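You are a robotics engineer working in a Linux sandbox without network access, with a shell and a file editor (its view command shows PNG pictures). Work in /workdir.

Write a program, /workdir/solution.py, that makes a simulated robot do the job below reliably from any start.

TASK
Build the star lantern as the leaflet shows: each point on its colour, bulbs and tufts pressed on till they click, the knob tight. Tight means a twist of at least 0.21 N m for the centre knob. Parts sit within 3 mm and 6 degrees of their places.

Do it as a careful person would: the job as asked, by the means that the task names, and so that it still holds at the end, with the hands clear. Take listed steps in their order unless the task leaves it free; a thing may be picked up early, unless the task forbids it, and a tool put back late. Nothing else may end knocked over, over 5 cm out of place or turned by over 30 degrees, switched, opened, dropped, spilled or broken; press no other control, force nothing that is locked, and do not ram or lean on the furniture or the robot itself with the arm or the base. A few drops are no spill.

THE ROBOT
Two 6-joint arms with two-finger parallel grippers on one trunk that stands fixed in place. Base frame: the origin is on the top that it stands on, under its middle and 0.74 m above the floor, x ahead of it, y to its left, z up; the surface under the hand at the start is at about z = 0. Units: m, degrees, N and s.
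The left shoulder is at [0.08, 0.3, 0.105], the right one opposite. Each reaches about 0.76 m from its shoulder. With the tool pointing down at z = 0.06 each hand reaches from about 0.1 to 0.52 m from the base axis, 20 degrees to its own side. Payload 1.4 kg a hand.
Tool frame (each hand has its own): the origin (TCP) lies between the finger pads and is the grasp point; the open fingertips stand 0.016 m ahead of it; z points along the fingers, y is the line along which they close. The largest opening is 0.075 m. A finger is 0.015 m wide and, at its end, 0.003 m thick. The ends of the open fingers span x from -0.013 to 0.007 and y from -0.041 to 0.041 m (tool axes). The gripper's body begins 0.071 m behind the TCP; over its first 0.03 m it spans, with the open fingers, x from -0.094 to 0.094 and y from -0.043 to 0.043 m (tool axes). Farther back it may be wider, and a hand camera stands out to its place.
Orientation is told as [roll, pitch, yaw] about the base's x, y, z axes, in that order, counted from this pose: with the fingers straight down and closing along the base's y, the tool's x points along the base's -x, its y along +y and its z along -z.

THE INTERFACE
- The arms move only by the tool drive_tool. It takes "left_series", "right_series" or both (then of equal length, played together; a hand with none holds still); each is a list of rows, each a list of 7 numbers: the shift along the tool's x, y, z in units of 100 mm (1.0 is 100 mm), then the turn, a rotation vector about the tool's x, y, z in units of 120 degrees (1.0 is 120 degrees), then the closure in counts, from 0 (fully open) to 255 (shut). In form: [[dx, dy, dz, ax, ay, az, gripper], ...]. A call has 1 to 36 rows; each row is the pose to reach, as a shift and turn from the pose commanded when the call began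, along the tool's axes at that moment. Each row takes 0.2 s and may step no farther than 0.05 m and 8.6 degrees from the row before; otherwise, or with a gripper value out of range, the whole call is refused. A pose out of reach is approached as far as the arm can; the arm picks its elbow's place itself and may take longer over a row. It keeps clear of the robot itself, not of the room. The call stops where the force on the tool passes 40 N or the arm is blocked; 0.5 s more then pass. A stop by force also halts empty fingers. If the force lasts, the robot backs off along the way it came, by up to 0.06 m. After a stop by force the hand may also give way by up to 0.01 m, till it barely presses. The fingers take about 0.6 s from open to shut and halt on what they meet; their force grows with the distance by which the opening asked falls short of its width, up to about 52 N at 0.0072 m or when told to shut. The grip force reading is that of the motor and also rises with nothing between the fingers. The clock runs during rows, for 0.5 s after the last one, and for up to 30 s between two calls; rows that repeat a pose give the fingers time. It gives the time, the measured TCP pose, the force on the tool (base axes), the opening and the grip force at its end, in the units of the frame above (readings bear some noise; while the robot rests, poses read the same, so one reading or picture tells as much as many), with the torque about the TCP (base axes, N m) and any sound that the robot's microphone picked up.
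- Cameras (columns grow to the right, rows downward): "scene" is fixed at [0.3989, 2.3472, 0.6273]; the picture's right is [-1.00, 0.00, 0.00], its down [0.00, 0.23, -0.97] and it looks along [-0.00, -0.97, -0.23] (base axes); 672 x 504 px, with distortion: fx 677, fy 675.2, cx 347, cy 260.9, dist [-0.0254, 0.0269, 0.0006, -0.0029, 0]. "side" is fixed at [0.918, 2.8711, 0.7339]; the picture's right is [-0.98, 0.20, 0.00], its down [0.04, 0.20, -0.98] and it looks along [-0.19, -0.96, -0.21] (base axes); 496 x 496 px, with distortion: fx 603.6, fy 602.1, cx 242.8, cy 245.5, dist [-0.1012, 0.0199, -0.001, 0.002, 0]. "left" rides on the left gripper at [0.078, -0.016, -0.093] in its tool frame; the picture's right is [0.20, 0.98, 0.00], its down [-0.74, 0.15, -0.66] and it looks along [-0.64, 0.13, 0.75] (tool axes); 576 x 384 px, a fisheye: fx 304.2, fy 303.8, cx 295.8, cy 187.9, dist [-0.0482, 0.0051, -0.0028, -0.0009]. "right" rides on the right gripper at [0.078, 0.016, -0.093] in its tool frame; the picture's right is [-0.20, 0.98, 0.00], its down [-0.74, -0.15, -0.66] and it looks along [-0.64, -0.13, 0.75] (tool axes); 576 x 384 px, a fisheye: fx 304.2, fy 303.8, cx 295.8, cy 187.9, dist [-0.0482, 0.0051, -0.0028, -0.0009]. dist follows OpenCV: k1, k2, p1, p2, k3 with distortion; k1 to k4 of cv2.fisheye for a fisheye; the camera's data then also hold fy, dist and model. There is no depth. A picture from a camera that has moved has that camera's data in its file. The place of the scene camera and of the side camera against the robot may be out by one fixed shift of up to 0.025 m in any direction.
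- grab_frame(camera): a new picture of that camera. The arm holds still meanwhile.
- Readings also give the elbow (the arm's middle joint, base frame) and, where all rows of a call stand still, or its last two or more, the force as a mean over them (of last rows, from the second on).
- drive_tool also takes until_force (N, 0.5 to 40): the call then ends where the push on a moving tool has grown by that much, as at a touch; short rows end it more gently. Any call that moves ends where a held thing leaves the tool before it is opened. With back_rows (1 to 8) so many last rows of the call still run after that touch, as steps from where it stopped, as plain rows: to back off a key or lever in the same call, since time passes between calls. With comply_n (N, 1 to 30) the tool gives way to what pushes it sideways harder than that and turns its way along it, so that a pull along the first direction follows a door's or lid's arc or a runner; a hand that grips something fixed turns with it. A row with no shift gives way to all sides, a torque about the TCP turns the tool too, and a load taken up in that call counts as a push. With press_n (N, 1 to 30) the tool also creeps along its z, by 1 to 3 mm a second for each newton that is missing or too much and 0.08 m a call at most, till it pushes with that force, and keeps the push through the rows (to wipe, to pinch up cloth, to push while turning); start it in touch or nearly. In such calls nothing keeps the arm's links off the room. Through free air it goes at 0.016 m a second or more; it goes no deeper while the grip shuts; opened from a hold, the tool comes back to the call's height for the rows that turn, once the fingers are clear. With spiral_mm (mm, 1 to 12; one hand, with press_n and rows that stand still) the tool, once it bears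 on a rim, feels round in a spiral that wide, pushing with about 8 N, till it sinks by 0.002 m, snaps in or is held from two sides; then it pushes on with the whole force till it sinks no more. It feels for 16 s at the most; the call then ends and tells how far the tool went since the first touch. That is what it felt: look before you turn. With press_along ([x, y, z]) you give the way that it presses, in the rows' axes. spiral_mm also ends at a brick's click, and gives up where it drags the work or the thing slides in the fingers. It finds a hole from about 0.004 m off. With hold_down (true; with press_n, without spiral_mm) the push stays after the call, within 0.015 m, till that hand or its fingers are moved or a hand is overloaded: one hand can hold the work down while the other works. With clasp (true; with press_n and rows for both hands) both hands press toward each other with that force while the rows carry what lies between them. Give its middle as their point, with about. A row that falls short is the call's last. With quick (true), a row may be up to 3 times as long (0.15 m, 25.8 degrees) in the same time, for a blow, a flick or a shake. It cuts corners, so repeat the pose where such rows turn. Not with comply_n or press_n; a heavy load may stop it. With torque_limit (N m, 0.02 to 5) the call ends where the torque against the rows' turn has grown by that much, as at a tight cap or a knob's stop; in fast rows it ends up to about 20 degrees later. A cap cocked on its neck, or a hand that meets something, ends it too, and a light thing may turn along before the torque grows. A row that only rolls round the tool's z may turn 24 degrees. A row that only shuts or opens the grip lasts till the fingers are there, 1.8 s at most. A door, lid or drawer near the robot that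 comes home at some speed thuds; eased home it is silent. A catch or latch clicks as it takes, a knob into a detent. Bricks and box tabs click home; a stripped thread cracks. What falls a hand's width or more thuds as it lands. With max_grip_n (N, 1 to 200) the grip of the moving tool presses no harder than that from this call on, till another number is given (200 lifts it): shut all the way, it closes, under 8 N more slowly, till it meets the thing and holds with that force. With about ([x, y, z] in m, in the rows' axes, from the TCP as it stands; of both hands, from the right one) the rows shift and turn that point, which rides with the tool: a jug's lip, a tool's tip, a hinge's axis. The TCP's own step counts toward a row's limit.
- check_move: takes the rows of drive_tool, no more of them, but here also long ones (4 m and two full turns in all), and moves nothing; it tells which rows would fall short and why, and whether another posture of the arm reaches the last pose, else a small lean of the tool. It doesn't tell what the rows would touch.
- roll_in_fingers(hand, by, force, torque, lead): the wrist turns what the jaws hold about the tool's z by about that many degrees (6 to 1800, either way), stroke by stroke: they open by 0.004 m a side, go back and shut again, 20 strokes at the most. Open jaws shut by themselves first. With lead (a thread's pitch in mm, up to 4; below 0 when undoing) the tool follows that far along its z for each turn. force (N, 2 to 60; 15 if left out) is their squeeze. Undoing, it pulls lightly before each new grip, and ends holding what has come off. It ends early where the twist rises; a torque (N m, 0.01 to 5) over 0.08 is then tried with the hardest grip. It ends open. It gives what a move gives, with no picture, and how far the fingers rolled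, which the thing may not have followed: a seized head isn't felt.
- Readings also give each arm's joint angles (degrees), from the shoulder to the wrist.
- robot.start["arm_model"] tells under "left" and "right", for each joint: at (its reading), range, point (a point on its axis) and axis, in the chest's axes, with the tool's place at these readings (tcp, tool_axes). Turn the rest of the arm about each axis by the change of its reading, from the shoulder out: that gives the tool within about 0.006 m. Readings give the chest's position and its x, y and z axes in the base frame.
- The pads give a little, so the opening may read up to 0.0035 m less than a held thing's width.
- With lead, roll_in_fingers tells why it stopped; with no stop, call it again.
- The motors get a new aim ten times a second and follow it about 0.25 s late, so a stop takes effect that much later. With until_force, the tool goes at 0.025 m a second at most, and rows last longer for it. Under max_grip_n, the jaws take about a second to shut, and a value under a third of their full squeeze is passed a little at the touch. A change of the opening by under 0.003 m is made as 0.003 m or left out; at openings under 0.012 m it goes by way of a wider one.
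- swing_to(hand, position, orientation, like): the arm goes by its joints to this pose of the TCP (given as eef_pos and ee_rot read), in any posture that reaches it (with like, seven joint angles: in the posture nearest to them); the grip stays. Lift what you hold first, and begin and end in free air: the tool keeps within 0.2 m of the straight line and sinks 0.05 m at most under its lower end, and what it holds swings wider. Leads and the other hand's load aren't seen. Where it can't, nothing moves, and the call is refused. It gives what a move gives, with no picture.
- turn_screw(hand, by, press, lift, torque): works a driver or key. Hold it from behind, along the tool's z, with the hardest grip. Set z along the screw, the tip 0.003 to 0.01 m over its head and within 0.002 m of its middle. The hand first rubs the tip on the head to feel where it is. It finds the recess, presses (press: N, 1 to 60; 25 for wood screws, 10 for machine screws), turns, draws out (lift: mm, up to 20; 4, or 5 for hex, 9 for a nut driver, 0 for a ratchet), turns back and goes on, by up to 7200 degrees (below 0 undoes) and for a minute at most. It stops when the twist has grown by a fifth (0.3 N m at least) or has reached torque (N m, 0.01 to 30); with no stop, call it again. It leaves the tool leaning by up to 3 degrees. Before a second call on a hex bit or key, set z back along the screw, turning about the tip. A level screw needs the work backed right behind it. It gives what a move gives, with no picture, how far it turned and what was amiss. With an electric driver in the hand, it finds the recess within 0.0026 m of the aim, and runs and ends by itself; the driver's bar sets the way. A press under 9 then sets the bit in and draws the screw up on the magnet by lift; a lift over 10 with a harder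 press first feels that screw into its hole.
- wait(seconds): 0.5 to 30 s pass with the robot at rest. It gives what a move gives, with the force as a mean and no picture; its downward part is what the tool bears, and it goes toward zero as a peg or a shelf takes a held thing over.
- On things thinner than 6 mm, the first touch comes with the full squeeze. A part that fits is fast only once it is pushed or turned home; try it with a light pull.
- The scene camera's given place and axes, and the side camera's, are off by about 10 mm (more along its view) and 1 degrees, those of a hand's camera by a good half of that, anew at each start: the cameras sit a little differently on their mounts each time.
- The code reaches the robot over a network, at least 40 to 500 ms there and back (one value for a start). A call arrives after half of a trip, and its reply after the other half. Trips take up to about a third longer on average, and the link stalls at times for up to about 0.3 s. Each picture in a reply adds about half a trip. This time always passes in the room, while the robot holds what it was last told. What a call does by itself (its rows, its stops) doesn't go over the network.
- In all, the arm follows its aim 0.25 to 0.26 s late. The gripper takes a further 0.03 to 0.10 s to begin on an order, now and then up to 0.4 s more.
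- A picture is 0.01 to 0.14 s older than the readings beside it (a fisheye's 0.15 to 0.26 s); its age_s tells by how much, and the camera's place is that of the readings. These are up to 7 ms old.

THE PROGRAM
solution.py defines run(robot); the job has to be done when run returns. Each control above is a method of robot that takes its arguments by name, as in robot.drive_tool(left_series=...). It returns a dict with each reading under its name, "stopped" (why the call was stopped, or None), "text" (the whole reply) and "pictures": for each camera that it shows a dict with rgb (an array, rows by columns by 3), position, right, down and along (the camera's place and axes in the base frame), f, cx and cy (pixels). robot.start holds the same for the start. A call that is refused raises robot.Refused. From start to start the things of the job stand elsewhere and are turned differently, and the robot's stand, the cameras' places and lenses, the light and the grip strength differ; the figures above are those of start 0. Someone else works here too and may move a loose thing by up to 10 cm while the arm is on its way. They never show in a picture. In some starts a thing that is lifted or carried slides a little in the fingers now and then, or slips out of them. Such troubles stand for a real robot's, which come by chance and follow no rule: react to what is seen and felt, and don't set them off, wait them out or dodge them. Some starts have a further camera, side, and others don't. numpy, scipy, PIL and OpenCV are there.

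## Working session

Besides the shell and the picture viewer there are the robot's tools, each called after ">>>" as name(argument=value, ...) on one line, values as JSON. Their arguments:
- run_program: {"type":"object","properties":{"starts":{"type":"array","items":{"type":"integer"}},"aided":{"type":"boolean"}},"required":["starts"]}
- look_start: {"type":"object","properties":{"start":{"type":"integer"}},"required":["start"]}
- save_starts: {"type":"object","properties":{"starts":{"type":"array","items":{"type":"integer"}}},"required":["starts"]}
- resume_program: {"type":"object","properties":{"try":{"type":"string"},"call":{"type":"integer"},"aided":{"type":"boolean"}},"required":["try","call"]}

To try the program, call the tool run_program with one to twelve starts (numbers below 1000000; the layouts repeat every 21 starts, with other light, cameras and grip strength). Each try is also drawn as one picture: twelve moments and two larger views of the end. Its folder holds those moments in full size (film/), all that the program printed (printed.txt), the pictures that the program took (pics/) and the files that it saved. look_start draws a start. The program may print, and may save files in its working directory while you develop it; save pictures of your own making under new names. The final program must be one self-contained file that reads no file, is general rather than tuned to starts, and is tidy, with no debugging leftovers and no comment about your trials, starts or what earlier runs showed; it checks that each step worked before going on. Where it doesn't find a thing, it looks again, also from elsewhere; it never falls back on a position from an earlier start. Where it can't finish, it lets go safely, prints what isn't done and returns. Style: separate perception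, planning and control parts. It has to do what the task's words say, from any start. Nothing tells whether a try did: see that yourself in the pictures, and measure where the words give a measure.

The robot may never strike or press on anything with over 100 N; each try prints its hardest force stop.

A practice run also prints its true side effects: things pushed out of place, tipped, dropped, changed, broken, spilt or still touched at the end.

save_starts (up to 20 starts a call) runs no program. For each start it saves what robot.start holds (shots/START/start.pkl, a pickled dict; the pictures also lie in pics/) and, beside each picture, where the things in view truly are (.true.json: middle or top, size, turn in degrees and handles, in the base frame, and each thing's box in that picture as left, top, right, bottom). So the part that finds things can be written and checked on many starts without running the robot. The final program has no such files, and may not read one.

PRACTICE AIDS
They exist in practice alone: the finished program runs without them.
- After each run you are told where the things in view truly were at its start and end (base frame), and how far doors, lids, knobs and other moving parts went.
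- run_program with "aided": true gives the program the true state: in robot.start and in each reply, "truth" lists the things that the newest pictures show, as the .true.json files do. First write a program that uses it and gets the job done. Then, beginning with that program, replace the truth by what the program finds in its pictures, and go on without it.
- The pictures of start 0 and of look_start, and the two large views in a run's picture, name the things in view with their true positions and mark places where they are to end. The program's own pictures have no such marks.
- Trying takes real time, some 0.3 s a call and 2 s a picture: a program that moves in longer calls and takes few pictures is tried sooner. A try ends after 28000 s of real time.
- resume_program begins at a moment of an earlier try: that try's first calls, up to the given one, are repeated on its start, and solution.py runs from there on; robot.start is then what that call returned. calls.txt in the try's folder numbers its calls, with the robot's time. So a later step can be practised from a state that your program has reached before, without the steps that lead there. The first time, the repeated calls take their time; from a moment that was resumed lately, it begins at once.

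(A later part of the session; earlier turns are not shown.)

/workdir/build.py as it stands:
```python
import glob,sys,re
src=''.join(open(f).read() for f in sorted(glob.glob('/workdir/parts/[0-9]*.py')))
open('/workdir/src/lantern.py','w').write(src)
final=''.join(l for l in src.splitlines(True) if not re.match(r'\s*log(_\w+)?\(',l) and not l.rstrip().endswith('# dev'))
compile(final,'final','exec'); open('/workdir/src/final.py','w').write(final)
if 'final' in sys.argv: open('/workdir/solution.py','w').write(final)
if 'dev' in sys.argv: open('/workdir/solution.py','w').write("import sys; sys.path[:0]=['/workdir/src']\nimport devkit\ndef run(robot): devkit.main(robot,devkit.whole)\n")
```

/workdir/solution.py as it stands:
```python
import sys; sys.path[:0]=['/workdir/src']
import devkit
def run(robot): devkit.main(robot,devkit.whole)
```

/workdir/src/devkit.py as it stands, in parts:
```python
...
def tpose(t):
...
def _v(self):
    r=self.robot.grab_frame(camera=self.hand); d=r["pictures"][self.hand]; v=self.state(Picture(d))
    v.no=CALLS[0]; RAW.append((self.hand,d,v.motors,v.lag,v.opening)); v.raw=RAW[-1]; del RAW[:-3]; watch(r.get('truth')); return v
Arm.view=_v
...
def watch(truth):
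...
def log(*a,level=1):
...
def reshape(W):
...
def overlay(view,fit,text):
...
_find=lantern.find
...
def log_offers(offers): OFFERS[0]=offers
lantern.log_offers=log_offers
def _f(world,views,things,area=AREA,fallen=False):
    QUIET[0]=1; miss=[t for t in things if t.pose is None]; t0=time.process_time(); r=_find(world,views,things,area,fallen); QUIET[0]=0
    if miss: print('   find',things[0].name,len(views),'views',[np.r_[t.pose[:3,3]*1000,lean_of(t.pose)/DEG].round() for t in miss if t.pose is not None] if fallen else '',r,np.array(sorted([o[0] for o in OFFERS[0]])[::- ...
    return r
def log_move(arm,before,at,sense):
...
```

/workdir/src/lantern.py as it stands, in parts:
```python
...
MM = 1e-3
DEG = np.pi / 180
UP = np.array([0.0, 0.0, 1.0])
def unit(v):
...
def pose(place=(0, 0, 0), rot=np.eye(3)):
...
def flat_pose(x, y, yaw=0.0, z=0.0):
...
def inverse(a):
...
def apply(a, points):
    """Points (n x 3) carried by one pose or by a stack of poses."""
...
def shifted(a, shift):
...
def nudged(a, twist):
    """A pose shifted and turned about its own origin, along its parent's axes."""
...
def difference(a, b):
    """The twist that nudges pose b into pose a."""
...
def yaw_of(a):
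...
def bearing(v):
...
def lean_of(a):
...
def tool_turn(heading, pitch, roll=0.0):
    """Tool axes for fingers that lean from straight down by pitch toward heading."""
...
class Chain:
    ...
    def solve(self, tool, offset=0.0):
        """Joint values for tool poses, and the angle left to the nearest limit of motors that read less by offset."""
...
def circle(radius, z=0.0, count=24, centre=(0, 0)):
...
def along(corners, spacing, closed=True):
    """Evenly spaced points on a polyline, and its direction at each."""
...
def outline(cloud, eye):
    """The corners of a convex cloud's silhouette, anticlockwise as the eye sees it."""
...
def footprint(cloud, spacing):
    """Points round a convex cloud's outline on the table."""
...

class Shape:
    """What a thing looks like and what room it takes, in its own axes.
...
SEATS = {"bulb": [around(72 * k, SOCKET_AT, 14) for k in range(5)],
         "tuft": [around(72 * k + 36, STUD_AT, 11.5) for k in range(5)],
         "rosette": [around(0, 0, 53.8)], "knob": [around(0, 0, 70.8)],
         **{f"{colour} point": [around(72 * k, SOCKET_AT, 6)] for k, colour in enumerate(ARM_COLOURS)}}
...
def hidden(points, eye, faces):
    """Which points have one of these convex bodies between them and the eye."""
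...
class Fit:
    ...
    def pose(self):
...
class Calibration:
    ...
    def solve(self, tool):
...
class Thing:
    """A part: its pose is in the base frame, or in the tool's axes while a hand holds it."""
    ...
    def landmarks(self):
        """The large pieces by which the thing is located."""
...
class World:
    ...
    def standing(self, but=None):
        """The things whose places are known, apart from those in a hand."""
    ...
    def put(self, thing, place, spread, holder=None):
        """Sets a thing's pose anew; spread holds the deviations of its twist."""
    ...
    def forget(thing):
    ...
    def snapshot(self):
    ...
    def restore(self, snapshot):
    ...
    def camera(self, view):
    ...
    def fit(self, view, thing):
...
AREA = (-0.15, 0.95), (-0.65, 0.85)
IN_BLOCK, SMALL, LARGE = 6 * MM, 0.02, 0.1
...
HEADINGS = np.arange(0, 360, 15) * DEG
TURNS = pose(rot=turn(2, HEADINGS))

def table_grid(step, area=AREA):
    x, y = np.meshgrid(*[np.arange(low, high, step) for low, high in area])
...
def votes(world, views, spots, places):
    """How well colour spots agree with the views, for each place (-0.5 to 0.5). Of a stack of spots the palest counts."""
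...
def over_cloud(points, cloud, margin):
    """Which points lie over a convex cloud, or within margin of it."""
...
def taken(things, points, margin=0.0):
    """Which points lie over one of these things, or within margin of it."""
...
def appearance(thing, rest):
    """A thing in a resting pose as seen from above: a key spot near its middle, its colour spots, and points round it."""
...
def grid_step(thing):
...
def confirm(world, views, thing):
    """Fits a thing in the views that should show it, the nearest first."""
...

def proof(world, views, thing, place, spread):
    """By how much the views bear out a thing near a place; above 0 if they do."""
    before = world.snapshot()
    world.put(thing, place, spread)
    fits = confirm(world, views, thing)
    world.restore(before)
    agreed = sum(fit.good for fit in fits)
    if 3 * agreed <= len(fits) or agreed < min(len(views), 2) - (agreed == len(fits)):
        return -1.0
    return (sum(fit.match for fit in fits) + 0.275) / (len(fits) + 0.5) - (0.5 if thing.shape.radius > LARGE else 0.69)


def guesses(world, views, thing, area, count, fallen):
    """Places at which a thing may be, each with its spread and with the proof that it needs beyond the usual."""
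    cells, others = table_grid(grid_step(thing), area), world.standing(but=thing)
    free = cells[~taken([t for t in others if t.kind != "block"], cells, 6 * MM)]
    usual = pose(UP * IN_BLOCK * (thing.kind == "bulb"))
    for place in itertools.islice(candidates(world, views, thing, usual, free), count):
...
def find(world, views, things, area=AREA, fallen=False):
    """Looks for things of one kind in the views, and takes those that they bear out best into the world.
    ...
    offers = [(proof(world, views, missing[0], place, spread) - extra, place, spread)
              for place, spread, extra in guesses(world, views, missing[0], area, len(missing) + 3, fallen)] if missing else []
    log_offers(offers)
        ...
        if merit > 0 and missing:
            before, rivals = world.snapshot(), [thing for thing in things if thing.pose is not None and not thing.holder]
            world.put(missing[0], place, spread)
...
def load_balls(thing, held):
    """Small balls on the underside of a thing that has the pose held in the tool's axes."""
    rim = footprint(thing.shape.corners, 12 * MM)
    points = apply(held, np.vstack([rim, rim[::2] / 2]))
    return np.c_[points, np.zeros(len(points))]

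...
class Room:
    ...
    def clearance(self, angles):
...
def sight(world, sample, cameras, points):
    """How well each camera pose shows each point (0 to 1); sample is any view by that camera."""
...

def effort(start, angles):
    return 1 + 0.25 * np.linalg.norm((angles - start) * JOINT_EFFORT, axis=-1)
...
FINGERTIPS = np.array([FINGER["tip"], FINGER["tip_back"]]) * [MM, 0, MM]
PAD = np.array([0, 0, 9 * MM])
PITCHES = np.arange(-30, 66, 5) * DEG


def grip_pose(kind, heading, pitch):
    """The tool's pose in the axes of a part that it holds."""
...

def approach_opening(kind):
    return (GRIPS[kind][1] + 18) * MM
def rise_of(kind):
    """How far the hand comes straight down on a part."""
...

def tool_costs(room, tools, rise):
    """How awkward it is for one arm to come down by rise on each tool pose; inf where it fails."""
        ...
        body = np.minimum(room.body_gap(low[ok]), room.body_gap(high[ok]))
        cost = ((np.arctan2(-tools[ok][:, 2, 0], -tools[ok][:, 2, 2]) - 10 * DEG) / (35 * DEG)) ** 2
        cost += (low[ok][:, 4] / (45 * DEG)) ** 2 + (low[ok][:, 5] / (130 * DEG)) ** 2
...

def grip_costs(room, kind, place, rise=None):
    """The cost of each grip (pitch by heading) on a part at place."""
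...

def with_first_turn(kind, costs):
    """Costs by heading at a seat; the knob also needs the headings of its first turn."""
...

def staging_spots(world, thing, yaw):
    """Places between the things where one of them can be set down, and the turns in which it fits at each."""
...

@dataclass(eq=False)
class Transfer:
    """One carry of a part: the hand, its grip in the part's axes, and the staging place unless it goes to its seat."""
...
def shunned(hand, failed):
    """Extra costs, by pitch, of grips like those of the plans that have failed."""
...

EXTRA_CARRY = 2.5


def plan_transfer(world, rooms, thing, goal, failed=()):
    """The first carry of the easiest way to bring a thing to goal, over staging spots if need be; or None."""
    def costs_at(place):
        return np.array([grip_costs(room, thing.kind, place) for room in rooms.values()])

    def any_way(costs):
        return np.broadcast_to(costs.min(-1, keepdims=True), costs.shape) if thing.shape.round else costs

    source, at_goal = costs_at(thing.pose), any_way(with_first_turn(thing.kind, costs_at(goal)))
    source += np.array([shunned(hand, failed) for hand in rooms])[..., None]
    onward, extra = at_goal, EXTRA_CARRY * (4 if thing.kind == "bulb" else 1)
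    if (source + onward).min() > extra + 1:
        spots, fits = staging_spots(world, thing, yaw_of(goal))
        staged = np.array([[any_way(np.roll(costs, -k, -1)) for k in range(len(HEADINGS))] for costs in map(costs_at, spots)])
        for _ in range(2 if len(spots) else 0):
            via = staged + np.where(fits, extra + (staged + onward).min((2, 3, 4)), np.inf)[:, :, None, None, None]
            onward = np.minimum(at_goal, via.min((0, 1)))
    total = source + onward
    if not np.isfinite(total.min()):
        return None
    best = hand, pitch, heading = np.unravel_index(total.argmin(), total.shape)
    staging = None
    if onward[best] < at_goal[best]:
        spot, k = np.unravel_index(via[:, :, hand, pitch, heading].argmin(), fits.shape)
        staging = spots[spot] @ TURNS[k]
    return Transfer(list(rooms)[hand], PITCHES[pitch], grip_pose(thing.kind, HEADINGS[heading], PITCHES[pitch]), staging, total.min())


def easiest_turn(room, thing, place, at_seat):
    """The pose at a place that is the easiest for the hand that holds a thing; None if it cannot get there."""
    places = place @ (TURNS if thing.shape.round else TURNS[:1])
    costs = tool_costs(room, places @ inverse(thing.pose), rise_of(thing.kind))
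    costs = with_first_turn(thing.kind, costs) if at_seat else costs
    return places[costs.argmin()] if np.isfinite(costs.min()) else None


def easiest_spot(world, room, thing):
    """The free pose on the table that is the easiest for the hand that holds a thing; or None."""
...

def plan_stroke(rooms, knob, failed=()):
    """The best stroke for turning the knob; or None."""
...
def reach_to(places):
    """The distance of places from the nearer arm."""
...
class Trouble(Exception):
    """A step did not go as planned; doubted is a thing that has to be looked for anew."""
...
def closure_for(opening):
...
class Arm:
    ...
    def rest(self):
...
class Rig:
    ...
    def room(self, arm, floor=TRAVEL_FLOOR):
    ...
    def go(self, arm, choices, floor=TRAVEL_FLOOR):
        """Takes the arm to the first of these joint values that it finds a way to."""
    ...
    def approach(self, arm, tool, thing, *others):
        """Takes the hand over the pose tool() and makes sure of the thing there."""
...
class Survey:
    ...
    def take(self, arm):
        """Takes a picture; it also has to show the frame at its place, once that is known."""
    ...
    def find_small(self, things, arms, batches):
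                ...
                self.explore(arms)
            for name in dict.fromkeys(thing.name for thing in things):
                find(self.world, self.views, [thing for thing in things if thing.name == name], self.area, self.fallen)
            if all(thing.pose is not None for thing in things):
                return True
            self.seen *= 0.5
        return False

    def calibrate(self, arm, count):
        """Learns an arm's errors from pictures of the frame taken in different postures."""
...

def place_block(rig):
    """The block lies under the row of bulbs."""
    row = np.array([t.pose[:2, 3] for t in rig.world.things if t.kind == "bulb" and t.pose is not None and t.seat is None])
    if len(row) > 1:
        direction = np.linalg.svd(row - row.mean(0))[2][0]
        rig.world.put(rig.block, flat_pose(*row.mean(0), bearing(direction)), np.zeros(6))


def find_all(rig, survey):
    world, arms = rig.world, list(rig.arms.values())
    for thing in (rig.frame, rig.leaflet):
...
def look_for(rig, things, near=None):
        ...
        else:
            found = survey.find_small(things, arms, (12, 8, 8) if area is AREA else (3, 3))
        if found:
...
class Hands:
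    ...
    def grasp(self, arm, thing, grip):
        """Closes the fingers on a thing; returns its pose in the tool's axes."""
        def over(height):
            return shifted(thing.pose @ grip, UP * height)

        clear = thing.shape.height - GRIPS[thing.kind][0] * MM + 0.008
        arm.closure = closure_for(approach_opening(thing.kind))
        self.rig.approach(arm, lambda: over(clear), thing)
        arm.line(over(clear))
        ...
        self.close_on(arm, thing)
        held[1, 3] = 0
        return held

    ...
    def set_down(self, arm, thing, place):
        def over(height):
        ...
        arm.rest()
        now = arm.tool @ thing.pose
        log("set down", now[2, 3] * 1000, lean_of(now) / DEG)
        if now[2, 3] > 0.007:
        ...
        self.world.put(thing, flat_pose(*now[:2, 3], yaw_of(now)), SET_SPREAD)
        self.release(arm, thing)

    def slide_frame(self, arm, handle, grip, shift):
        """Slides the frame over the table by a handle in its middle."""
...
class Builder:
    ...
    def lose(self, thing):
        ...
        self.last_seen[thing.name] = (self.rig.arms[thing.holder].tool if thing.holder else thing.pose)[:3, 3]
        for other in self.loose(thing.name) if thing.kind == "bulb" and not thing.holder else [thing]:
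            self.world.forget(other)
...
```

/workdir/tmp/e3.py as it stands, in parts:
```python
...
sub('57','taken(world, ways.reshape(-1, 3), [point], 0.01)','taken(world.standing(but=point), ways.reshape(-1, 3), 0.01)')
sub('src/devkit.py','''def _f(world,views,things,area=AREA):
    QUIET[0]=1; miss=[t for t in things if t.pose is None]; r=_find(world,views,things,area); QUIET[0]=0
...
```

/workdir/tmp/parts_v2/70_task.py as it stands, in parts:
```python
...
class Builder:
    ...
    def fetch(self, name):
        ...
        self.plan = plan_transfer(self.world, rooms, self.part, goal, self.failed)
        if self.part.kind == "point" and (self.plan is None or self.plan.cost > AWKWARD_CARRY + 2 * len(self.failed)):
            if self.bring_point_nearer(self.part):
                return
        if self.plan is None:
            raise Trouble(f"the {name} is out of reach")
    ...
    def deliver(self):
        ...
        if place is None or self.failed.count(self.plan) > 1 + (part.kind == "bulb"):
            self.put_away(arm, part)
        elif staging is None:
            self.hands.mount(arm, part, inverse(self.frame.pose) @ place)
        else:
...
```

```bash
cd /workdir/tmp; cat > e5.py <<'EOF'
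from ed import *
between('45','def appearance','''    places = (pose(cells[:, None]) @ TURNS''','''def appearance(thing, rest):
    """A thing in a resting pose: a key spot near its middle, its colour spots, and spots close by and far off that lack its colour."""
    shape, eye = thing.shape, apply(inverse(rest), 10 * UP[None])[0]
    spots = [(p[~hidden(p + 2 * MM * unit(eye), eye, shape.faces)], c) for p, c in shape.spots]
    spots = [(apply(rest, p), c) for p, c in spots if len(p) and all(c != part.colour for part in thing.mounted)]
    spots += [(apply(part.seat, p), c) for part in thing.landmarks[1:] for p, c in part.shape.spots]
    points, colour = min(spots, key=lambda group: np.hypot(*group[0].T[:2]).min())
    key = (circle(0.008, 0.02, 3), "white") if thing.kind == "frame" else (points[[np.hypot(*points.T[:2]).argmin()]] * UP, colour)
    corners = apply(rest, shape.corners)
    rim, directions = along(outline(corners * [1, 1, 0], UP), shape.radius / 2.5)
    rim, height = rim + np.cross(directions, UP) * (2 * MM + grid_step(thing) / 2), corners[:, 2].max()
    wide = circle(np.hypot(*corners.T[:2]).max() + 0.4 * height, 0.3 * height, 12)
    return key, spots, (np.stack([rim, rim + UP * height], 1), colour), (wide, colour)


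def candidates(world, views, thing, rest, cells):
    """The likeliest places of a thing that lies in a resting pose on one of the cells, best first."""
    shape, step = thing.shape, grid_step(thing)
    key, spots, close, wide = appearance(thing, rest)
    turning = not shape.round or abs(rest[2, 2]) < 0.5
    terms = [(1, spots + shape.halo)] + ([] if shape.radius > LARGE else [(-0.6, [close]), (-0.8 * shape.round, [wide])])

    def merit(places, stride=1):
        return sum(weight * votes(world, views, [(p[::stride], c) for p, c in group], places) for weight, group in terms if weight)

    score = votes(world, views, [key], pose(cells)) + (len(thing.landmarks) > 1)
    cells, score = cells[score > 0], score[score > 0]
    if not len(cells):
        return
    if shape.radius < LARGE:
        score -= votes(world, views, [(wide[0][::2], wide[1])], pose(cells))
    cells = cells[np.argsort(-score)[:2500 if shape.radius > LARGE else 500]]
''')
EOF
python e5.py; cd ..; python build.py dev; cd tmp; (python sv4.py 42 43 44 46 47 49 > s1.txt 2>&1 &  python sv4.py 51 52 55 56 58 59 > s2.txt 2>&1; wait); cat s1.txt s2.txt
```

```text
42 15s red  0 | whit 1 | blue 1 | gree 0 | yell 0 | rose 0 | knob 0 | tuft 01234 | bulb 01342
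43 13s red  0 | whit 1 | blue 1 | gree 0 | yell 0 | rose 0 | knob 0 | tuft 10324 | bulb 10234
44 11s red  0 | whit x | blue 1 | gree 0 | yell 0 | rose 0 | knob 0 | tuft 12034 | bulb 01234
46 12s red  0 | whit 0 | blue 0 | gree 0 | yell 0 | rose 0 | knob 0 | tuft 02143 | bulb 0123x
47 11s red  0 | whit 0 | blue 0 | gree 0 | yell 0 | rose 0 | knob 0 | tuft 14032 | bulb x3120
49 13s red  0 | whit 0 | blue 0 | gree 1 | yell 0 | rose 0 | knob 0 | tuft 10423 | bulb 01234
51 15s red  0 | whit 1 | blue x | gree 0 | yell 0 | rose 0 | knob 0 | tuft 20143 | bulb 031x2
52 12s red  0 | whit 2 | blue 0 | gree 0 | yell 0 | rose 0 | knob 0 | tuft 23104 | bulb 1056x
55 11s red  0 | whit x | blue 0 | gree 0 | yell 0 | rose 0 | knob 0 | tuft 01234 | bulb 21043
56 11s red  0 | whit 1 | blue  | gree 0 | yell 0 | rose 0 | knob 0 | tuft 01324 | bulb 130x4
58 11s red  0 | whit 0 | blue 0 | gree 0 | yell 3 | rose 0 | knob 0 | tuft 1023x | bulb 014xx
59 14s red  0 | whit 0 | blue 0 | gree 0 | yell 0 | rose 0 | knob 0 | tuft 02134 | bulb 03124
```

```bash
cd /workdir/tmp; python - <<'EOF'
from ed import *
sub('45','area, len(missing) + 3, fallen)','area, len(missing) + 4, fallen)')
EOF
cd ..; python build.py dev; cd tmp; (python sv2.py 42 43 44 46 47 49 > s1.txt 2>&1 &  python sv2.py 51 52 55 56 58 59 > s2.txt 2>&1; wait); cat s1.txt s2.txt
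```

```text
42 24s all || knob [0.59 0.33] true999 old617 | tuft [ 0.15 -0.  ] true76 old2
43 33s tuft > tuft > all || knob [0.08 0.15] true999 old2 | tuft [0.03 0.07] true114 old2
44 33s whit > all || knob [ 0.02 -0.11] true999 old0 | tuft [ 0.19 -0.11] true67 old2
46 37s knob,bulb > bulb > bulb || knob [ 0.05 -0.08] true999 old1
47 25s all || knob [ 0.24 -0.08] true999 old1
49 25s all || yellow point [ 0.36 -0.03] true51 old1 | knob [ 0.01 -0.11] true999 old2 | tuft [ 0.13 -0.15] true95 old2
51 31s bulb > all || knob [0.08 0.14] true999 old2
52 25s all || knob [0.19 0.02] true999 old1 | tuft [ 0.26 -0.09] true104 old0
55 31s all || white point [ 0.26 -0.11] true69 old66 | knob [ 0.04 -0.09] true999 old3
56 35s bulb > all || knob [ 0.08 -0.1 ] true999 old1
58 30s bulb > all || knob [0.03 0.12] true999 old1 | tuft [0.09 0.09] true69 old1
59 29s all || knob [0.15 0.02] true999 old1 | tuft [ 0.21 -0.01] true65 old2
```

```bash
cd /workdir/tmp; cat > sv6.py <<'EOF'
from sv import *
from m import sheet
s=int(sys.argv[1]); nm=sys.argv[2]
MARK,W1,DATA,T=load(s); W=MARK['world']; f=MARK['first']; reshape(W)
views=[mkview(r) for r,_ in DATA[f-MARK['nviews']:f+9]][-24:]
for name in dict.fromkeys(t.name for t in W.things if t.name in SEATS):
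    th=[t for t in W.things if t.name==name]
    if name==nm:
        t=th[0]; ims=[]
        for place,spread,_ in guesses(W,views,t,AREA,5,False):
            pr=proof(W,views,t,place,spread); b=W.snapshot(); W.put(t,place,spread); F=[]
            lantern.log_fit=lambda w,v,tt,fit:F.append((v,fit)); confirm(W,views,t); lantern.log_fit=lambda *a:None
            print(place[:2,3],round(pr,2),' '.join(f'{int(x.good)}:{x.match:.2f}/{x.tint:.2f}/{x.count}' for v,x in F)); W.restore(b)
            if pr>-.05: ims+=[cv2.resize(overlay(v,x,f'{place[:2,3]} {x.match:.2f}'),(250,250)) for v,x in F[:3]]
        cv2.imwrite('a.png',sheet(ims,6)); break
    devkit._find(W,views,th)
EOF
python sv6.py 42 knob
```

```text
[ 0.09 -0.02] -0.0 1:0.76/0.80/49
[ 0.1  -0.02] 0.0 1:0.77/0.72/43
[0.56 0.33] 0.08 1:0.84/0.55/25 0:0.58/0.48/24 1:1.00/0.70/11
[ 0.11 -0.03] 0.0 1:0.77/0.72/43
[ 0.09 -0.02] -0.01 1:0.74/0.65/43
```

View /workdir/tmp/a.png

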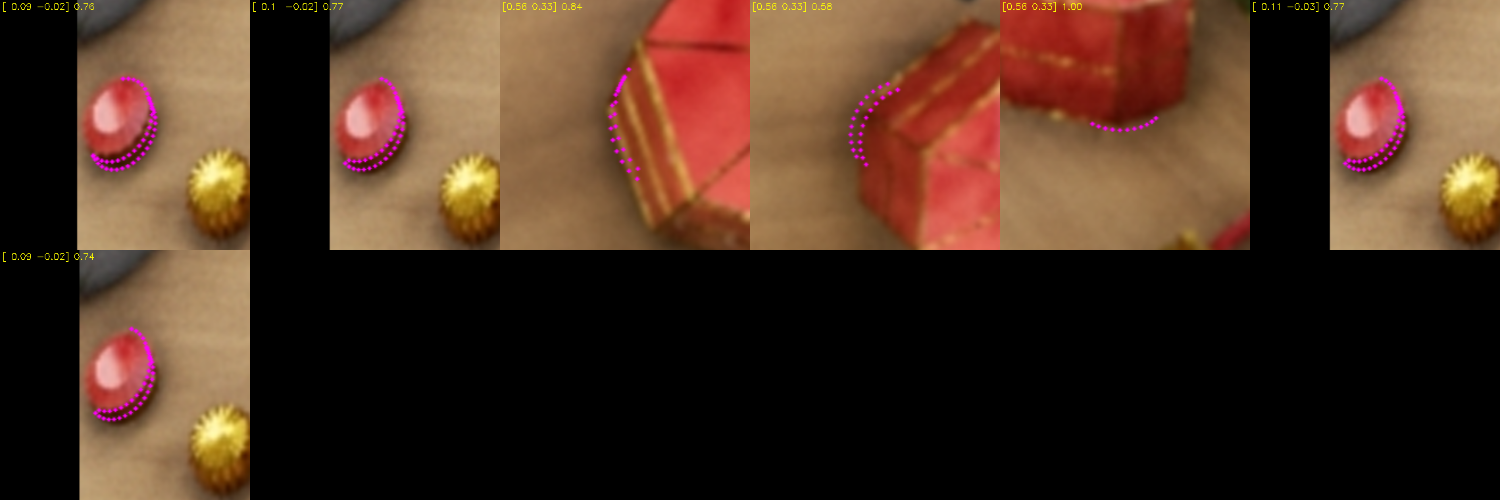

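```bash
cd /workdir/tmp; cat > e6.py <<'EOF'
from ed import *
between('45','def proof(','''    usual = pose(UP''','''def buried(world, thing):
    """Whether the middle of a loose part lies within a thing that is no smaller."""
    middle = apply(thing.pose, thing.shape.corners).mean(0, keepdims=True)
    others = [t for t in world.standing(but=thing) if t.kind not in ("frame", "block") and t.shape.radius >= thing.shape.radius]
    return thing.seat is None and any((apply(inverse(t.pose), middle) @ faces[:, :3].T + faces[:, 3]).max() < 3 * MM
                                      for t in others for faces in t.shape.faces)


def proof(world, views, thing, place, spread):
    """By how much the views bear out a thing near a place; above 0 if they do."""
    before = world.snapshot()
    world.put(thing, place, spread)
    fits = confirm(world, views, thing)
    agreed = 0 if buried(world, thing) else sum(fit.good for fit in fits)
    world.restore(before)
    if 3 * agreed <= len(fits) or agreed < min(len(views), 2) - (agreed == len(fits)):
        return -1.0
    return (sum(fit.match for fit in fits) + 0.275) / (len(fits) + 0.5) - (0.5 if thing.shape.radius > LARGE else 0.69)


def guesses(world, views, thing, area, count, fallen):
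    """Places at which a thing may be, each with its spread and with the proof that it needs beyond the usual."""
    cells, others = table_grid(grid_step(thing), area), world.standing(but=thing)
    free = cells[~taken([t for t in others if t.kind != "block" and t.shape.radius >= thing.shape.radius], cells, 6 * MM)]
''')
between('45','''            before, rivals = world.snapshot()''',None,'''            before = world.snapshot()
            world.put(missing[0], place, spread)
            confirm(world, views, missing[0])
            if buried(world, missing[0]):
                world.restore(before)
            else:
                missing.pop(0)
    for thing in world.standing():
        if thing.shape.radius < SMALL and buried(world, thing):
            world.forget(thing)
    return not missing
''')
EOF
python e6.py; cd ..; python build.py dev; cd tmp; cat > dv2.py <<'EOF'
from dv import *
W,V,T=loadd('035_start42'); reshape(W); A=W.things[0].pose@inverse(tpose(dict(T)['frame']))
print('known',[t.name for t in W.standing()])
for k,t in T: print('   true',k,apply(A,np.array([t['centre']]))[0]*1000,t['tilt'])
views=V[int(sys.argv[1]):int(sys.argv[2])]
for name in dict.fromkeys(t.name for t in W.things if t.name in SEATS):
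    devkit._f(W,views,[t for t in W.things if t.name==name],AREA,True)
for t in W.standing(): print(t.name,apply(t.pose,t.shape.corners).mean(0)*1000,round(lean_of(t.pose)/DEG))
EOF
(python sv2.py 42 43 44 46 47 49 51 52 55 56 58 59 > s1.txt 2>&1 &  python dv2.py 0 12 > s2.txt 2>&1; wait); cat s1.txt s2.txt
```

```text
42 25s all || knob [ 0.09 -0.02] true999 old4 | tuft [ 0.15 -0.  ] true75 old5
43 35s tuft > tuft > all || knob [0.08 0.15] true999 old2 | tuft [0.03 0.07] true114 old2
44 26s whit > all || knob [ 0.02 -0.11] true999 old0 | tuft [ 0.19 -0.11] true67 old2
46 29s knob,bulb > bulb > bulb || knob [ 0.05 -0.08] true999 old1
47 26s all || knob [ 0.24 -0.08] true999 old1
49 20s all || yellow point [ 0.36 -0.03] true51 old1 | knob [ 0.01 -0.11] true999 old2 | tuft [ 0.13 -0.15] true95 old2
51 30s bulb > all || knob [0.08 0.14] true999 old2
52 31s all || knob [0.19 0.02] true999 old1 | tuft [ 0.26 -0.09] true104 old0
55 29s all || white point [ 0.26 -0.11] true69 old66 | knob [ 0.04 -0.09] true999 old3
56 34s bulb > all || knob [ 0.08 -0.1 ] true999 old1
58 34s bulb > all || knob [0.03 0.12] true999 old1 | tuft [0.09 0.09] true69 old1
59 32s all || knob [0.15 0.02] true999 old1 | tuft [ 0.21 -0.01] true65 old2
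known ['frame', 'leaflet', 'block', 'red point', 'blue point', 'green point', 'tuft']
   true frame [462.16 162.56  38.81] 0
   true red point [630.76 358.05  32.04] 0
   true yellow point [342.55 -40.08  31.63] 0
   true green point [709.53 281.81  32.11] 0
   true blue point [523.1  470.38  31.94] 0
   true white point [460.5  -57.43  24.76] 90
   true rosette [440.79  33.63  16.76] 11
   true bulb [226.46 256.28  21.56] 0
   true bulb [193.71 333.38   8.54] 90
   true bulb [182.24 189.41  31.5 ] 0
   true bulb [142.17 162.53  21.45] 0
   true bulb [173.06 121.44   8.48] 90
   true tuft [343.96  93.92  24.66] 0
   true tuft [257.34 214.19  13.59] 0
   true tuft [292.85  53.08  12.6 ] 90
   true tuft [247.49 -66.79  12.52] 90
   find white point 12 views [array([786., 116.,  37.,  84.])] True [ 0.05 -1.   -1.  ] 19s
   find yellow point 12 views [] False [-0.06 -1.   -1.  ] 17s
   find rosette 12 views [array([440.,  34.,   8.,  11.])] True [ 0.07 -0.05 -0.18] 4s
   find knob 12 views [array([663., 313.,  10., 100.])] True [0.09 0.04 0.04] 16s
   find tuft 12 views [array([246., -73.,  -0.,   0.]), array([256., 211.,  -0.,   0.]), array([146.,  56.,  14.,  90.]), array([291.,   8.,  14.,  90.])] True [0.13 0.13 0.12 0.1  0.09 0.09] 17s
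   find bulb 12 views [array([218., 239.,  25.,  90.]), array([148., 181.,  25.,  90.]), array([157., 119.,   9.,  90.]), array([190., 349.,   9.,  90.]), array([183., 188.,  16.,   0.])] True [0.12 0.11 0.11 0.1  0.1  0.1  0.09] 16s
frame [457.68 164.97  13.08] 0
leaflet [736.52 -97.72 294.64] 0
block [171.85 191.96   8.  ] 0
red point [616.89 342.52  47.06] 0
white point [815.11 152.7   42.36] 84
blue point [511.19 453.59  46.96] 0
green point [694.52 263.9   47.04] 0
rosette [441.19  31.84  14.63] 11
knob [653.04 314.39   8.26] 99
tuft [246.44 -72.61  18.78] 0
tuft [343.8   92.54  29.96] 0
tuft [256.6  211.68  18.68] 0
tuft [163.29  47.66  14.  ] 90
tuft [273.83  14.66  14.01] 90
bulb [227.42 254.89  25.03] 90
bulb [142.94 163.53  24.98] 90
bulb [175.38 120.73   9.  ] 90
bulb [190.58 330.7    9.01] 90
bulb [183.07 188.47  34.44] 0
```

```bash
cd /workdir/tmp; cp -r ../parts parts_v3; cat > e7.py <<'EOF'
from ed import *
# ---- planning
sub('55','''PAD = np.array([0, 0, 9 * MM])
PITCHES = np.arange(-30, 66, 5) * DEG
''','''PAD, HEEL = np.array([0, 0, 9 * MM]), np.array([[-92 * MM, 0, -53 * MM]])
PITCHES = np.arange(-150, 151, 5) * DEG
''')
sub('55','''def approach_opening(kind):''','''def above_table(tool):
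    """A tool pose, raised if its fingertips would touch the table."""
    return shifted(tool, UP * max(3 * MM - apply(tool, FINGERTIPS)[:, 2].min(), 0))


def squeezed(held):
    """A part's pose in the tool's axes once the pads have drawn its axis between them."""
    axis = held[:3, 2]
    held = pose(PAD, Rotation.from_rotvec(np.cross(axis, unit(axis * [1, 0, 1]))).as_matrix()) @ pose(-PAD) @ held
    return shifted(held, [0, -held[1, 3], 0])


def tipped(thing):
    return lean_of(thing.pose) > 30 * DEG


def approach_opening(kind):''')
sub('55','''def tool_costs(room, tools, rise):''','''def pitch_of(tools):
    return np.arctan2(-tools[..., 2, 0], -tools[..., 2, 2])


def tool_costs(room, tools, rise):''')
sub('55','''((np.arctan2(-tools[ok][:, 2, 0], -tools[ok][:, 2, 2]) - 10 * DEG) / (35 * DEG)) ** 2''','''((pitch_of(tools[ok]) - 10 * DEG) / (35 * DEG)) ** 2''')
between('55','def grip_costs(','def with_first_turn','''def hold_costs(room, tools, rise):
    """The same for a hand that grips: its fingers have to close level, and it must not lean onto the table."""
    ok = (np.abs(tools[..., 2, 1]) < 0.18) & (np.abs(pitch_of(tools) - 12 * DEG) < 56 * DEG)
    ok[ok] = apply(tools[ok], HEEL)[:, 0, 2] > 2 * MM
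    costs = np.full(ok.shape, np.inf)
    costs[ok] = tool_costs(room, tools[ok], rise)
    return costs


def grip_costs(room, kind, places, rise=None):
    """The cost of each grip (pitch by heading) on a part at each place."""
    return hold_costs(room, places[..., None, None, :, :] @ grip_pose(kind, HEADINGS, PITCHES[:, None]), rise or rise_of(kind))


''')
between('55','def staging_spots(','@dataclass(eq=False)','''def staging_spots(world, thing, rest):
    """Places between the things at which one of them can be set down in a rest, and the turns in which it fits at each."""
    others = np.array([t.home[:2] for t in world.things if t.home is not None])
    cells = table_grid(0.045, zip(others.min(0), others.max(0)))
    cells = cells[over_cloud(cells, others, 0.02)]
    places = pose(cells[:, None]) @ TURNS @ rest
    points = apply(pose(cells[:, None]) @ TURNS, cover_of(apply(rest, thing.shape.corners))).reshape(-1, 3)
    blocked = taken(world.standing(but=thing), points, 0.02) | (np.hypot(*points.T[:2]) < 0.08)
    blocked |= np.all(np.abs(np.abs(points[:, :2]) - [0.06, 0.3]) < [0.07, 0.125], axis=1)
    fits = ~blocked.reshape(len(cells), len(HEADINGS), -1).any(2)
    return places[fits.any(1)], fits[fits.any(1)]


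def lying_rests(thing):
    """The rests of a thing on its side, first the one that is most like its present pose."""
    return sorted((rest for rest in thing.shape.rests if abs(rest[2, 2]) < 0.5), key=lambda rest: -rest[2, :3] @ thing.pose[2, :3])


''')
between('55','EXTRA_CARRY = 2.5','def plan_stroke','''EXTRA_CARRY = 2.5


def stagings(world, rooms, thing, yaw):
    """Poses in which a thing can be set down to be gripped anew, and the costs of its grips there by hand."""
    places, costs = [], []
    for turns, fits in zip(*staging_spots(world, thing, flat_pose(0, 0, yaw))):
        first = np.array([grip_costs(room, thing.kind, turns[0]) for room in rooms.values()])
        places += list(turns[fits])
        costs += [np.roll(first, -k, -1) for k in np.flatnonzero(fits)]
    for rest in lying_rests(thing)[:int(tipped(thing))]:
        spots = list(zip(*staging_spots(world, thing, rest)))
        for turns, fits in spots[::len(spots) // 25 + 1]:
            places += list(turns[fits])
            costs += list(np.stack([grip_costs(room, thing.kind, turns[fits]) for room in rooms.values()], 1))
    return np.array(places), np.array(costs, np.float32)


def plan_transfer(world, rooms, thing, goal, failed=()):
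    """The first carry of the easiest way to bring a thing to goal, over staging spots if need be; or None."""
    def costs_at(place):
        return np.array([grip_costs(room, thing.kind, place) for room in rooms.values()])

    def any_way(costs):
        return np.broadcast_to(costs.min(-1, keepdims=True), costs.shape) if thing.shape.round else costs

    source = costs_at(thing.pose) + np.array([shunned(hand, failed) for hand in rooms])[..., None]
    onward = at_goal = any_way(with_first_turn(thing.kind, costs_at(goal)))
    if (source + onward).min() > EXTRA_CARRY + 1:
        places, staged = stagings(world, rooms, thing, yaw_of(goal))
        for _ in range(3 if len(places) else 0):
            extra = EXTRA_CARRY * (1 + 3 * (thing.kind == "bulb") * (places[:, 2, 2] > 0.5))
            via = any_way(staged) + (extra + (any_way(staged) + onward).min((1, 2, 3)))[:, None, None, None]
            onward = np.minimum(at_goal, via.min(0))
    total = source + onward
    if not np.isfinite(total.min()):
        return None
    best = hand, pitch, heading = np.unravel_index(total.argmin(), total.shape)
    staging = places[via[:, hand, pitch, heading].argmin()] if onward[best] < at_goal[best] else None
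    return Transfer(list(rooms)[hand], PITCHES[pitch], grip_pose(thing.kind, HEADINGS[heading], PITCHES[pitch]), staging, total.min())


def easiest_turn(room, thing, place, at_seat):
    """The pose at a place that is the easiest for the hand that holds a thing; None if it cannot get there."""
    places = place @ (TURNS if thing.shape.round else TURNS[:1])
    costs = hold_costs(room, places @ inverse(thing.pose), rise_of(thing.kind))
    costs = with_first_turn(thing.kind, costs) if at_seat else costs
    return places[costs.argmin()] if np.isfinite(costs.min()) else None


def easiest_spot(world, room, thing):
    """The free pose on the table that is the easiest for the hand that holds a thing, upright if it can be; or None."""
    for rest in [pose()] + lying_rests(thing):
        places, fits = staging_spots(world, thing, rest)
        places = (places[fits][:, None] @ TURNS[::12 if thing.shape.round else 24]).reshape(-1, 4, 4)
        costs = hold_costs(room, places @ inverse(thing.pose), rise_of(thing.kind))
        if np.isfinite(costs).any():
            return places[costs.argmin()]
    return None


''')
sub('20','''class Shape:''','''def cover_of(cloud):
    """Points spread over the patch of the table that lies under a convex cloud."""
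    rim = footprint(cloud, 12 * MM)
    return np.vstack([rim, (rim[::2] + rim.mean(0)) / 2])


class Shape:''')
between('50','''    """Small balls on the underside''','''    return np.c_[points, np.zeros''','''    """Small balls on the underside and the corners of a thing that has the pose held in the tool's axes."""
    points = apply(held, np.vstack([cover_of(thing.shape.corners), thing.shape.corners[::3]]))
''')
# ---- views
sub('52','''def effort(start, angles):''','''def close_ups(world, room, sample, thing, earlier, rng, count=4000):
    """Free joint values for looking at a thing from close by, and their worth after looks from the earlier eyes."""
    corners = apply(thing.pose, thing.shape.corners)
    middle = corners.mean(0)
    tools = pose(middle + rng.uniform([-0.14, -0.14, 0.04], [0.14, 0.14, 0.14], (count, 3)),
                 tool_turn(rng.uniform(0, 2 * np.pi, count), rng.uniform(-25, 55, count) * DEG))
    angles, margins = room.arm.solve(tools)
    keep = np.flatnonzero(margins > 4 * DEG)
    cameras = tools[keep] @ room.arm.mount
    rays = cameras[:, :3, 3] - middle
    worth = sight(world, sample, cameras, corners[::5]).mean(1) ** 2 / np.linalg.norm(rays, axis=1).clip(0.13 + thing.shape.radius)
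    for eye in earlier:
        worth *= np.linalg.norm(unit(rays) - unit(eye - middle), axis=1)
    best = np.argsort(-worth)[:200]
    best = best[room.clearance(angles[keep[best]]) > 0.025] if len(best) else best
    return angles[keep[best]], worth[best]


def effort(start, angles):''')
# ---- survey
sub('67','''            for name in dict.fromkeys(thing.name for thing in things):
                find(self.world, self.views, [thing for thing in things if thing.name == name], self.area, self.fallen)
''','''            for name in dict.fromkeys(thing.name for thing in things):
                missing = [thing for thing in things if thing.name == name and thing.pose is None]
                find(self.world, self.views, missing, self.area, self.fallen)
                for thing in missing:
                    if self.fallen and thing.pose is not None:
                        self.inspect(thing, arms)
''')
sub('67','''    def calibrate(self, arm, count):''','''    def inspect(self, thing, arms):
        """Looks at a thing from close by and from several sides, and finds it anew in those pictures alone."""
        rig, views = self.rig, []
        for _ in range(4):
            eyes = [self.world.camera(view)[:3, 3] for view in views]
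            offers = [(*close_ups(self.world, rig.room(arm), rig.samples[arm.hand], thing, eyes, rig.rng), arm) for arm in arms]
            choices, _, arm = max(offers, key=lambda offer: offer[1].max(initial=0))
            with suppress(Trouble):
                rig.go(arm, choices)
            views.append(self.take(arm))
        area = apply(thing.pose, thing.shape.corners).mean(0)[:2, None] + np.array([-1, 1]) * (0.025 + thing.shape.radius / 2)
        self.world.forget(thing)
        log_views(self.world, views, thing, area)
        find(self.world, views, [thing], area, fallen=True)

    def calibrate(self, arm, count):''')
between('67','def place_block','def find_all','''def place_block(rig):
    """The block lies under the row of bulbs that stand in it."""
    row = np.array([t.pose[:3, 3] for t in rig.world.standing()
                    if t.kind == "bulb" and t.seat is None and not tipped(t) and abs(t.pose[2, 3] - IN_BLOCK) < 3 * MM])
    if len(row) > 1 and (rig.block.pose is None or not taken([rig.block], row).all()):
        direction = np.linalg.svd(row - row.mean(0))[2][0]
        rig.world.put(rig.block, flat_pose(*row.mean(0)[:2], bearing(direction)), np.zeros(6))


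''')
sub('67','(12, 8, 8) if area is AREA else (3, 3))','(12, 8, 8) if area is AREA else (3, 3, 3))')
# ---- skills
between('68','''        def over(height):
            return shifted(thing.pose @ grip''','''        arm.closure = closure_for(approach_opening(thing.kind))
        self.rig.approach(arm, lambda: over(clear)''','''        def over(height):
            return shifted(above_table(thing.pose @ grip), (UP + thing.pose[:3, 2] * [0.5, 0.5, 0]) * height)

        clear = min(apply(thing.pose, thing.shape.corners)[:, 2].max() - apply(over(0), FINGERTIPS)[:, 2].min(), 0.035) + 0.008
''')
sub('68','''        held[1, 3] = 0
        return held''','''        return squeezed(held)''')
between('68','''        now = arm.tool @ thing.pose
        log("set down"''','''        self.release(arm, thing)

    def slide_frame''','''        off = difference(arm.tool @ thing.pose, place)
        log("set down", off * ([1000] * 3 + [1 / DEG] * 3))
        if off[2] > 0.007:
            raise Trouble(f"something lies under the {thing.name}")
        self.world.put(thing, nudged(place, off * [1, 1, 0, 0, 0, 1]), SET_SPREAD)
''')
# ---- task
sub('70','''        if self.part.kind == "point" and (self.plan is None or self.plan.cost > AWKWARD_CARRY + 2 * len(self.failed)):
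            if self.bring_point_nearer(self.part):
                return
''','''        far = self.plan is None or self.plan.cost > AWKWARD_CARRY + 2 * len(self.failed)
        if far and self.part.kind == "point" and not tipped(self.part) and self.bring_point_nearer(self.part):
            return
''')
sub('70','''            self.put_away(arm, part)
        elif staging is None:''','''            self.put_away(arm, part)
            self.lose(part)
        elif staging is None:''')
sub('src/devkit.py','''lantern.log_offers=log_offers
''','''lantern.log_offers=log_offers
TR=[None]
def log_views(world,views,thing,area): pickle.dump((world,[v.raw for v in views],world.things.index(thing),area,TR[0]),open(f'insp_{CALLS[0]:04d}.pkl','wb'))
lantern.log_views=log_views
''')
sub('src/devkit.py',"watch(r.get('truth')); return v","watch(r.get('truth')); TR[0]=r.get('truth'); return v")
EOF
python e7.py; cd ..; python build.py dev; cat tmp/sim.py; grep -n "lose\b\|def lose" -A0 parts/70_task.py
```

```text
import sys; sys.path[:0]=['/workdir/src']
from devkit import *
def rooms(W,t,op=None):
    return {h:Room(W,h,op or approach_opening(t.kind),arm_balls(CHAINS[o],PARKED,hand_balls(CHAINS[o].side,0,True)),None,[t]) for h,o in (('left','right'),('right','left'))}
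def world(s):
    W=true_world(s); fr=[t for t in W.things if t.kind=='frame'][0]; W.things[-2].pose=fr.pose@pose([.2,0,0])
    for t in W.things: t.home=None if t.pose is None else t.pose[:3,3]
    return W,fr
def simulate(W,fr,steps=STEPS):
    out=[]; free={n:list(v) for n,v in SEATS.items()}; last={}
    for name in steps:
        if name=='tightening':
            st=plan_stroke(rooms(W,t),t); out.append('T XXX' if st is None else f'T {st.hand[0]}{st.pitch/DEG:.0f}/{st.sweep/DEG:.0f}'); continue
        txt=name[:3]
        c=[t for t in W.things if t.name==name and t not in fr.mounted]
        if not c:
            if name not in last: last[name]=pose([.2,.05*(name=='knob')+.1*(name=='bulb'),0])
            t=Thing(name,globals()[name+'_shape']()); t.pose=last[name]; t.home=t.pose[:3,3]; t.slot=slice(60,66); W.things.append(t)
        else: t=c[0]
        last[name]=t.pose
        free[name].sort(key=lambda s:reach_to((fr.pose@s)[:3,3])); seat=free[name].pop(0); goal=fr.pose@seat
        for _ in range(8):
            goal=fr.pose@seat
            sh=plan_frame_shift(W,fr,BEST_REACH if min(grip_costs(r,t.kind,goal).min() for r in rooms(W,t).values())>AWKWARD_SEAT else FAIR_REACH)
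            if sh is not None:
                h=[fr,*(p for p in fr.mounted if p.kind in('rosette','knob'))][-1]; pl=plan_slide(rooms(W,h),h.kind,h.pose,sh)
                if pl: W.put(fr,shifted(fr.pose,sh),np.zeros(6))
                txt+=f' SLIDE{(sh[:2]*100).round().astype(int).tolist()}{"" if pl else "XXX"}->{reach_to(fr.pose[:3,3]):.2f}'
                if pl: continue
            tr=plan_transfer(W,rooms(W,t),t,goal)
            if t.kind=='point' and (tr is None or tr.cost>AWKWARD_CARRY):
                pl=plan_draw(nearer_places(W,rooms(W,t),t),rooms(W,t,.002),t)
                if pl: t.pose=shifted(t.pose,pl[3]); txt+=f' DRAW{pl[0][0]}{(pl[3][:2]*100).round().tolist()}'; continue
            if tr is None: txt+=' XXX'; break
            txt+=f' {tr.hand[0]}{tr.pitch/DEG:.0f}/{tr.cost:.0f}'
            if tr.staging is None: break
            t.pose=tr.staging
        W.attach(t,fr,seat); out.append(txt)
    return '|'.join(out).replace('bul ','').replace('tuf ','')
if __name__=='__main__':
  for s in sys.argv[1:] or map(str,range(21)):
    t0=time.time(); W,fr=world(int(s.split(':')[0]))
    if ':' in s: fr.pose=shifted(fr.pose,np.r_[eval(s.split(':')[1]),0])
    print(s,simulate(W,fr),f'{time.time()-t0:.0f}s')
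62:    def lose(self, thing):
--
77:            self.lose(self.frame)
--
122:            self.lose(part)
--
152:            self.lose(self.frame if thing in self.frame.mounted else thing)
```

```bash
cd /workdir/tmp; cat > e8.py <<'EOF'
from ed import *
sub('45','''def table_grid(''','''def in_block(thing):
    upright = thing.kind == "bulb" and not thing.holder and lean_of(thing.pose) < 15 * DEG
    return upright and abs(thing.pose[2, 3] - IN_BLOCK) < 3 * MM


def table_grid(''')
between('67','''    row = np.array([t.pose[:3, 3]''','''    if len(row) > 1''','''    row = np.array([thing.pose[:3, 3] for thing in rig.world.standing() if in_block(thing)])
''')
sub('70','''        for other in self.loose(thing.name) if thing.kind == "bulb" and not thing.holder else [thing]:''','''        for other in list(filter(in_block, self.world.standing())) if in_block(thing) else [thing]:''')
sub('tmp/sim.py',",None,[t])",",None,t)")
EOF
python e8.py; cd ..; python build.py dev; cd tmp; cat > simf.py <<'EOF'
from sim import *
rng=np.random.default_rng(1)
for s in map(int,sys.argv[1:]):
    for name in ['bulb','tuft','knob','white point']:
        W,fr=world(s); c=[t for t in W.things if t.name==name]
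        if c: t=c[0]
        else: t=Thing(name,globals()[name+'_shape']()); t.pose=pose([.1,-.1,0]); t.home=t.pose[:3,3]; t.slot=slice(60,66); W.things.append(t)
        seat=sorted(SEATS[name],key=lambda s:reach_to((fr.pose@s)[:3,3]))[len(SEATS[name])//2]; goal=fr.pose@seat; out=[]; t0=time.time()
        for k in range(6):
            rest=t.shape.rests[k%len(t.shape.rests)]; P,F=staging_spots(W,t,rest); P=P[F]; t.pose=flat_pose(0,0,0)@P[rng.integers(len(P))]; txt=f'{lean_of(t.pose)/DEG:.0f}:'
            for _ in range(6):
                tr=plan_transfer(W,rooms(W,t),t,goal)
                if tr is None: txt+=f' XXX{t.pose[:2,3]}'; break
                txt+=f' {tr.hand[0]}{tr.pitch/DEG:.0f}/{tr.cost:.0f}'
                if tr.staging is None: break
                held=inverse(tr.grip); old=t.pose; t.pose=held; pl=easiest_turn(rooms(W,t)[tr.hand],t,tr.staging,False)
                if pl is None: txt+=' NOTURN'; t.pose=old; break
                t.pose=pl; txt+='_' if tipped(t) else '|'
            out.append(txt)
        print(s,name,'  '.join(out),f'{time.time()-t0:.0f}s',flush=True)
EOF
(python sim.py 0 1 2 5 9 > s1.txt 2>&1 &  python simf.py 0 1 5 > s2.txt 2>&1; wait); cat s1.txt s2.txt
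```

```text
Still running in the background as job /tmp/bash_jobs.1000/3b2dade41dff (pid 8496).
```

```bash
cd /workdir/tmp; cat s1.txt s2.txt
```

```text
0 l10/2|l10/2|l10/2|l15/2|l20/2|yel l20/1|red l35/2|whi l25/1|blu l25/1|gre l55/8 l15/1|ros l45/3|kno l15/3|T l20/150|l15/1|l10/1|l15/1|l25/1|l30/3 17s
1 r15/2|r20/2|l25/2|r30/2|r35/2|yel r20/1|red SLIDE[-4, -2]->0.47 DRAWr[-9.0, -5.0] r55/8 r20/0|whi r30/3|blu l65/10 l35/2|gre r65/10 r20/1|ros r15/1|kno r20/2|T r30/135|r15/1|r10/1|l15/1|r20/1|l45/6 39s
2 l10/2|l10/2|l15/2|l20/2|l30/3|yel l20/1|red l40/2|whi l25/1|blu l25/1|gre l60/9 l20/1|ros l50/4|kno l20/1|T l20/150|l15/1|l10/1|l15/1|l20/1|SLIDE[-5, 1]->0.38 l20/1 22s
5 l10/2|l15/2|l15/2|l10/2|l10/2|yel l20/1|red l15/0|whi l35/2|blu l10/1|gre l25/4 l10/1|ros l35/2|kno l15/1|T l10/195|l10/1|l15/1|l15/1|l15/1|l15/1 24s
9 l25/2|l25/2|r35/2|l35/3|r40/3|yel r25/1|red DRAWl[-8.0, 10.0] l55/8 r30/1|whi r10/5 r40/2|blu DRAWl[-8.0, 3.0] l50/8 l40/3|gre DRAWr[-5.0, -2.0] DRAWr[-2.0, -2.0] r60/10 l30/1|ros l35/2|kno r35/4|T r50/120|r15/1|SLIDE[-7, -1]->0.49 l15/1|l15/1|r20/2|l40/4 80s
0 bulb 90: l60/7  90: l90/10_ l55/6  90: l60/7  90: l105/11_ l55/6  90: r55/6  90: l115/13_ l55/6 124s
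0 tuft 90: l95/9_ l55/5  180: l-130/14_ l55/6  90: r110/10_ l55/6  180: l-130/15_ l55/6  90: l95/9_ l55/5  180: l-130/15_ l55/6 143s
0 knob 90: l-85/9_ l60/5  180: l-130/13_ l60/5  90: l-90/9_ l60/5  180: l-130/15_ l60/5  90: l65/5  180: l-130/17_ l60/5 135s
0 white point 90: l-75/10_ l-40/8| l20/0  90: r-85/10_ r55/7| l20/1  90: l105/11_ r60/8| l20/1  90: l95/11_ l60/8| l20/1  90: l-80/7_ l55/5  90: r95/10_ r55/7| l20/1 61s
```

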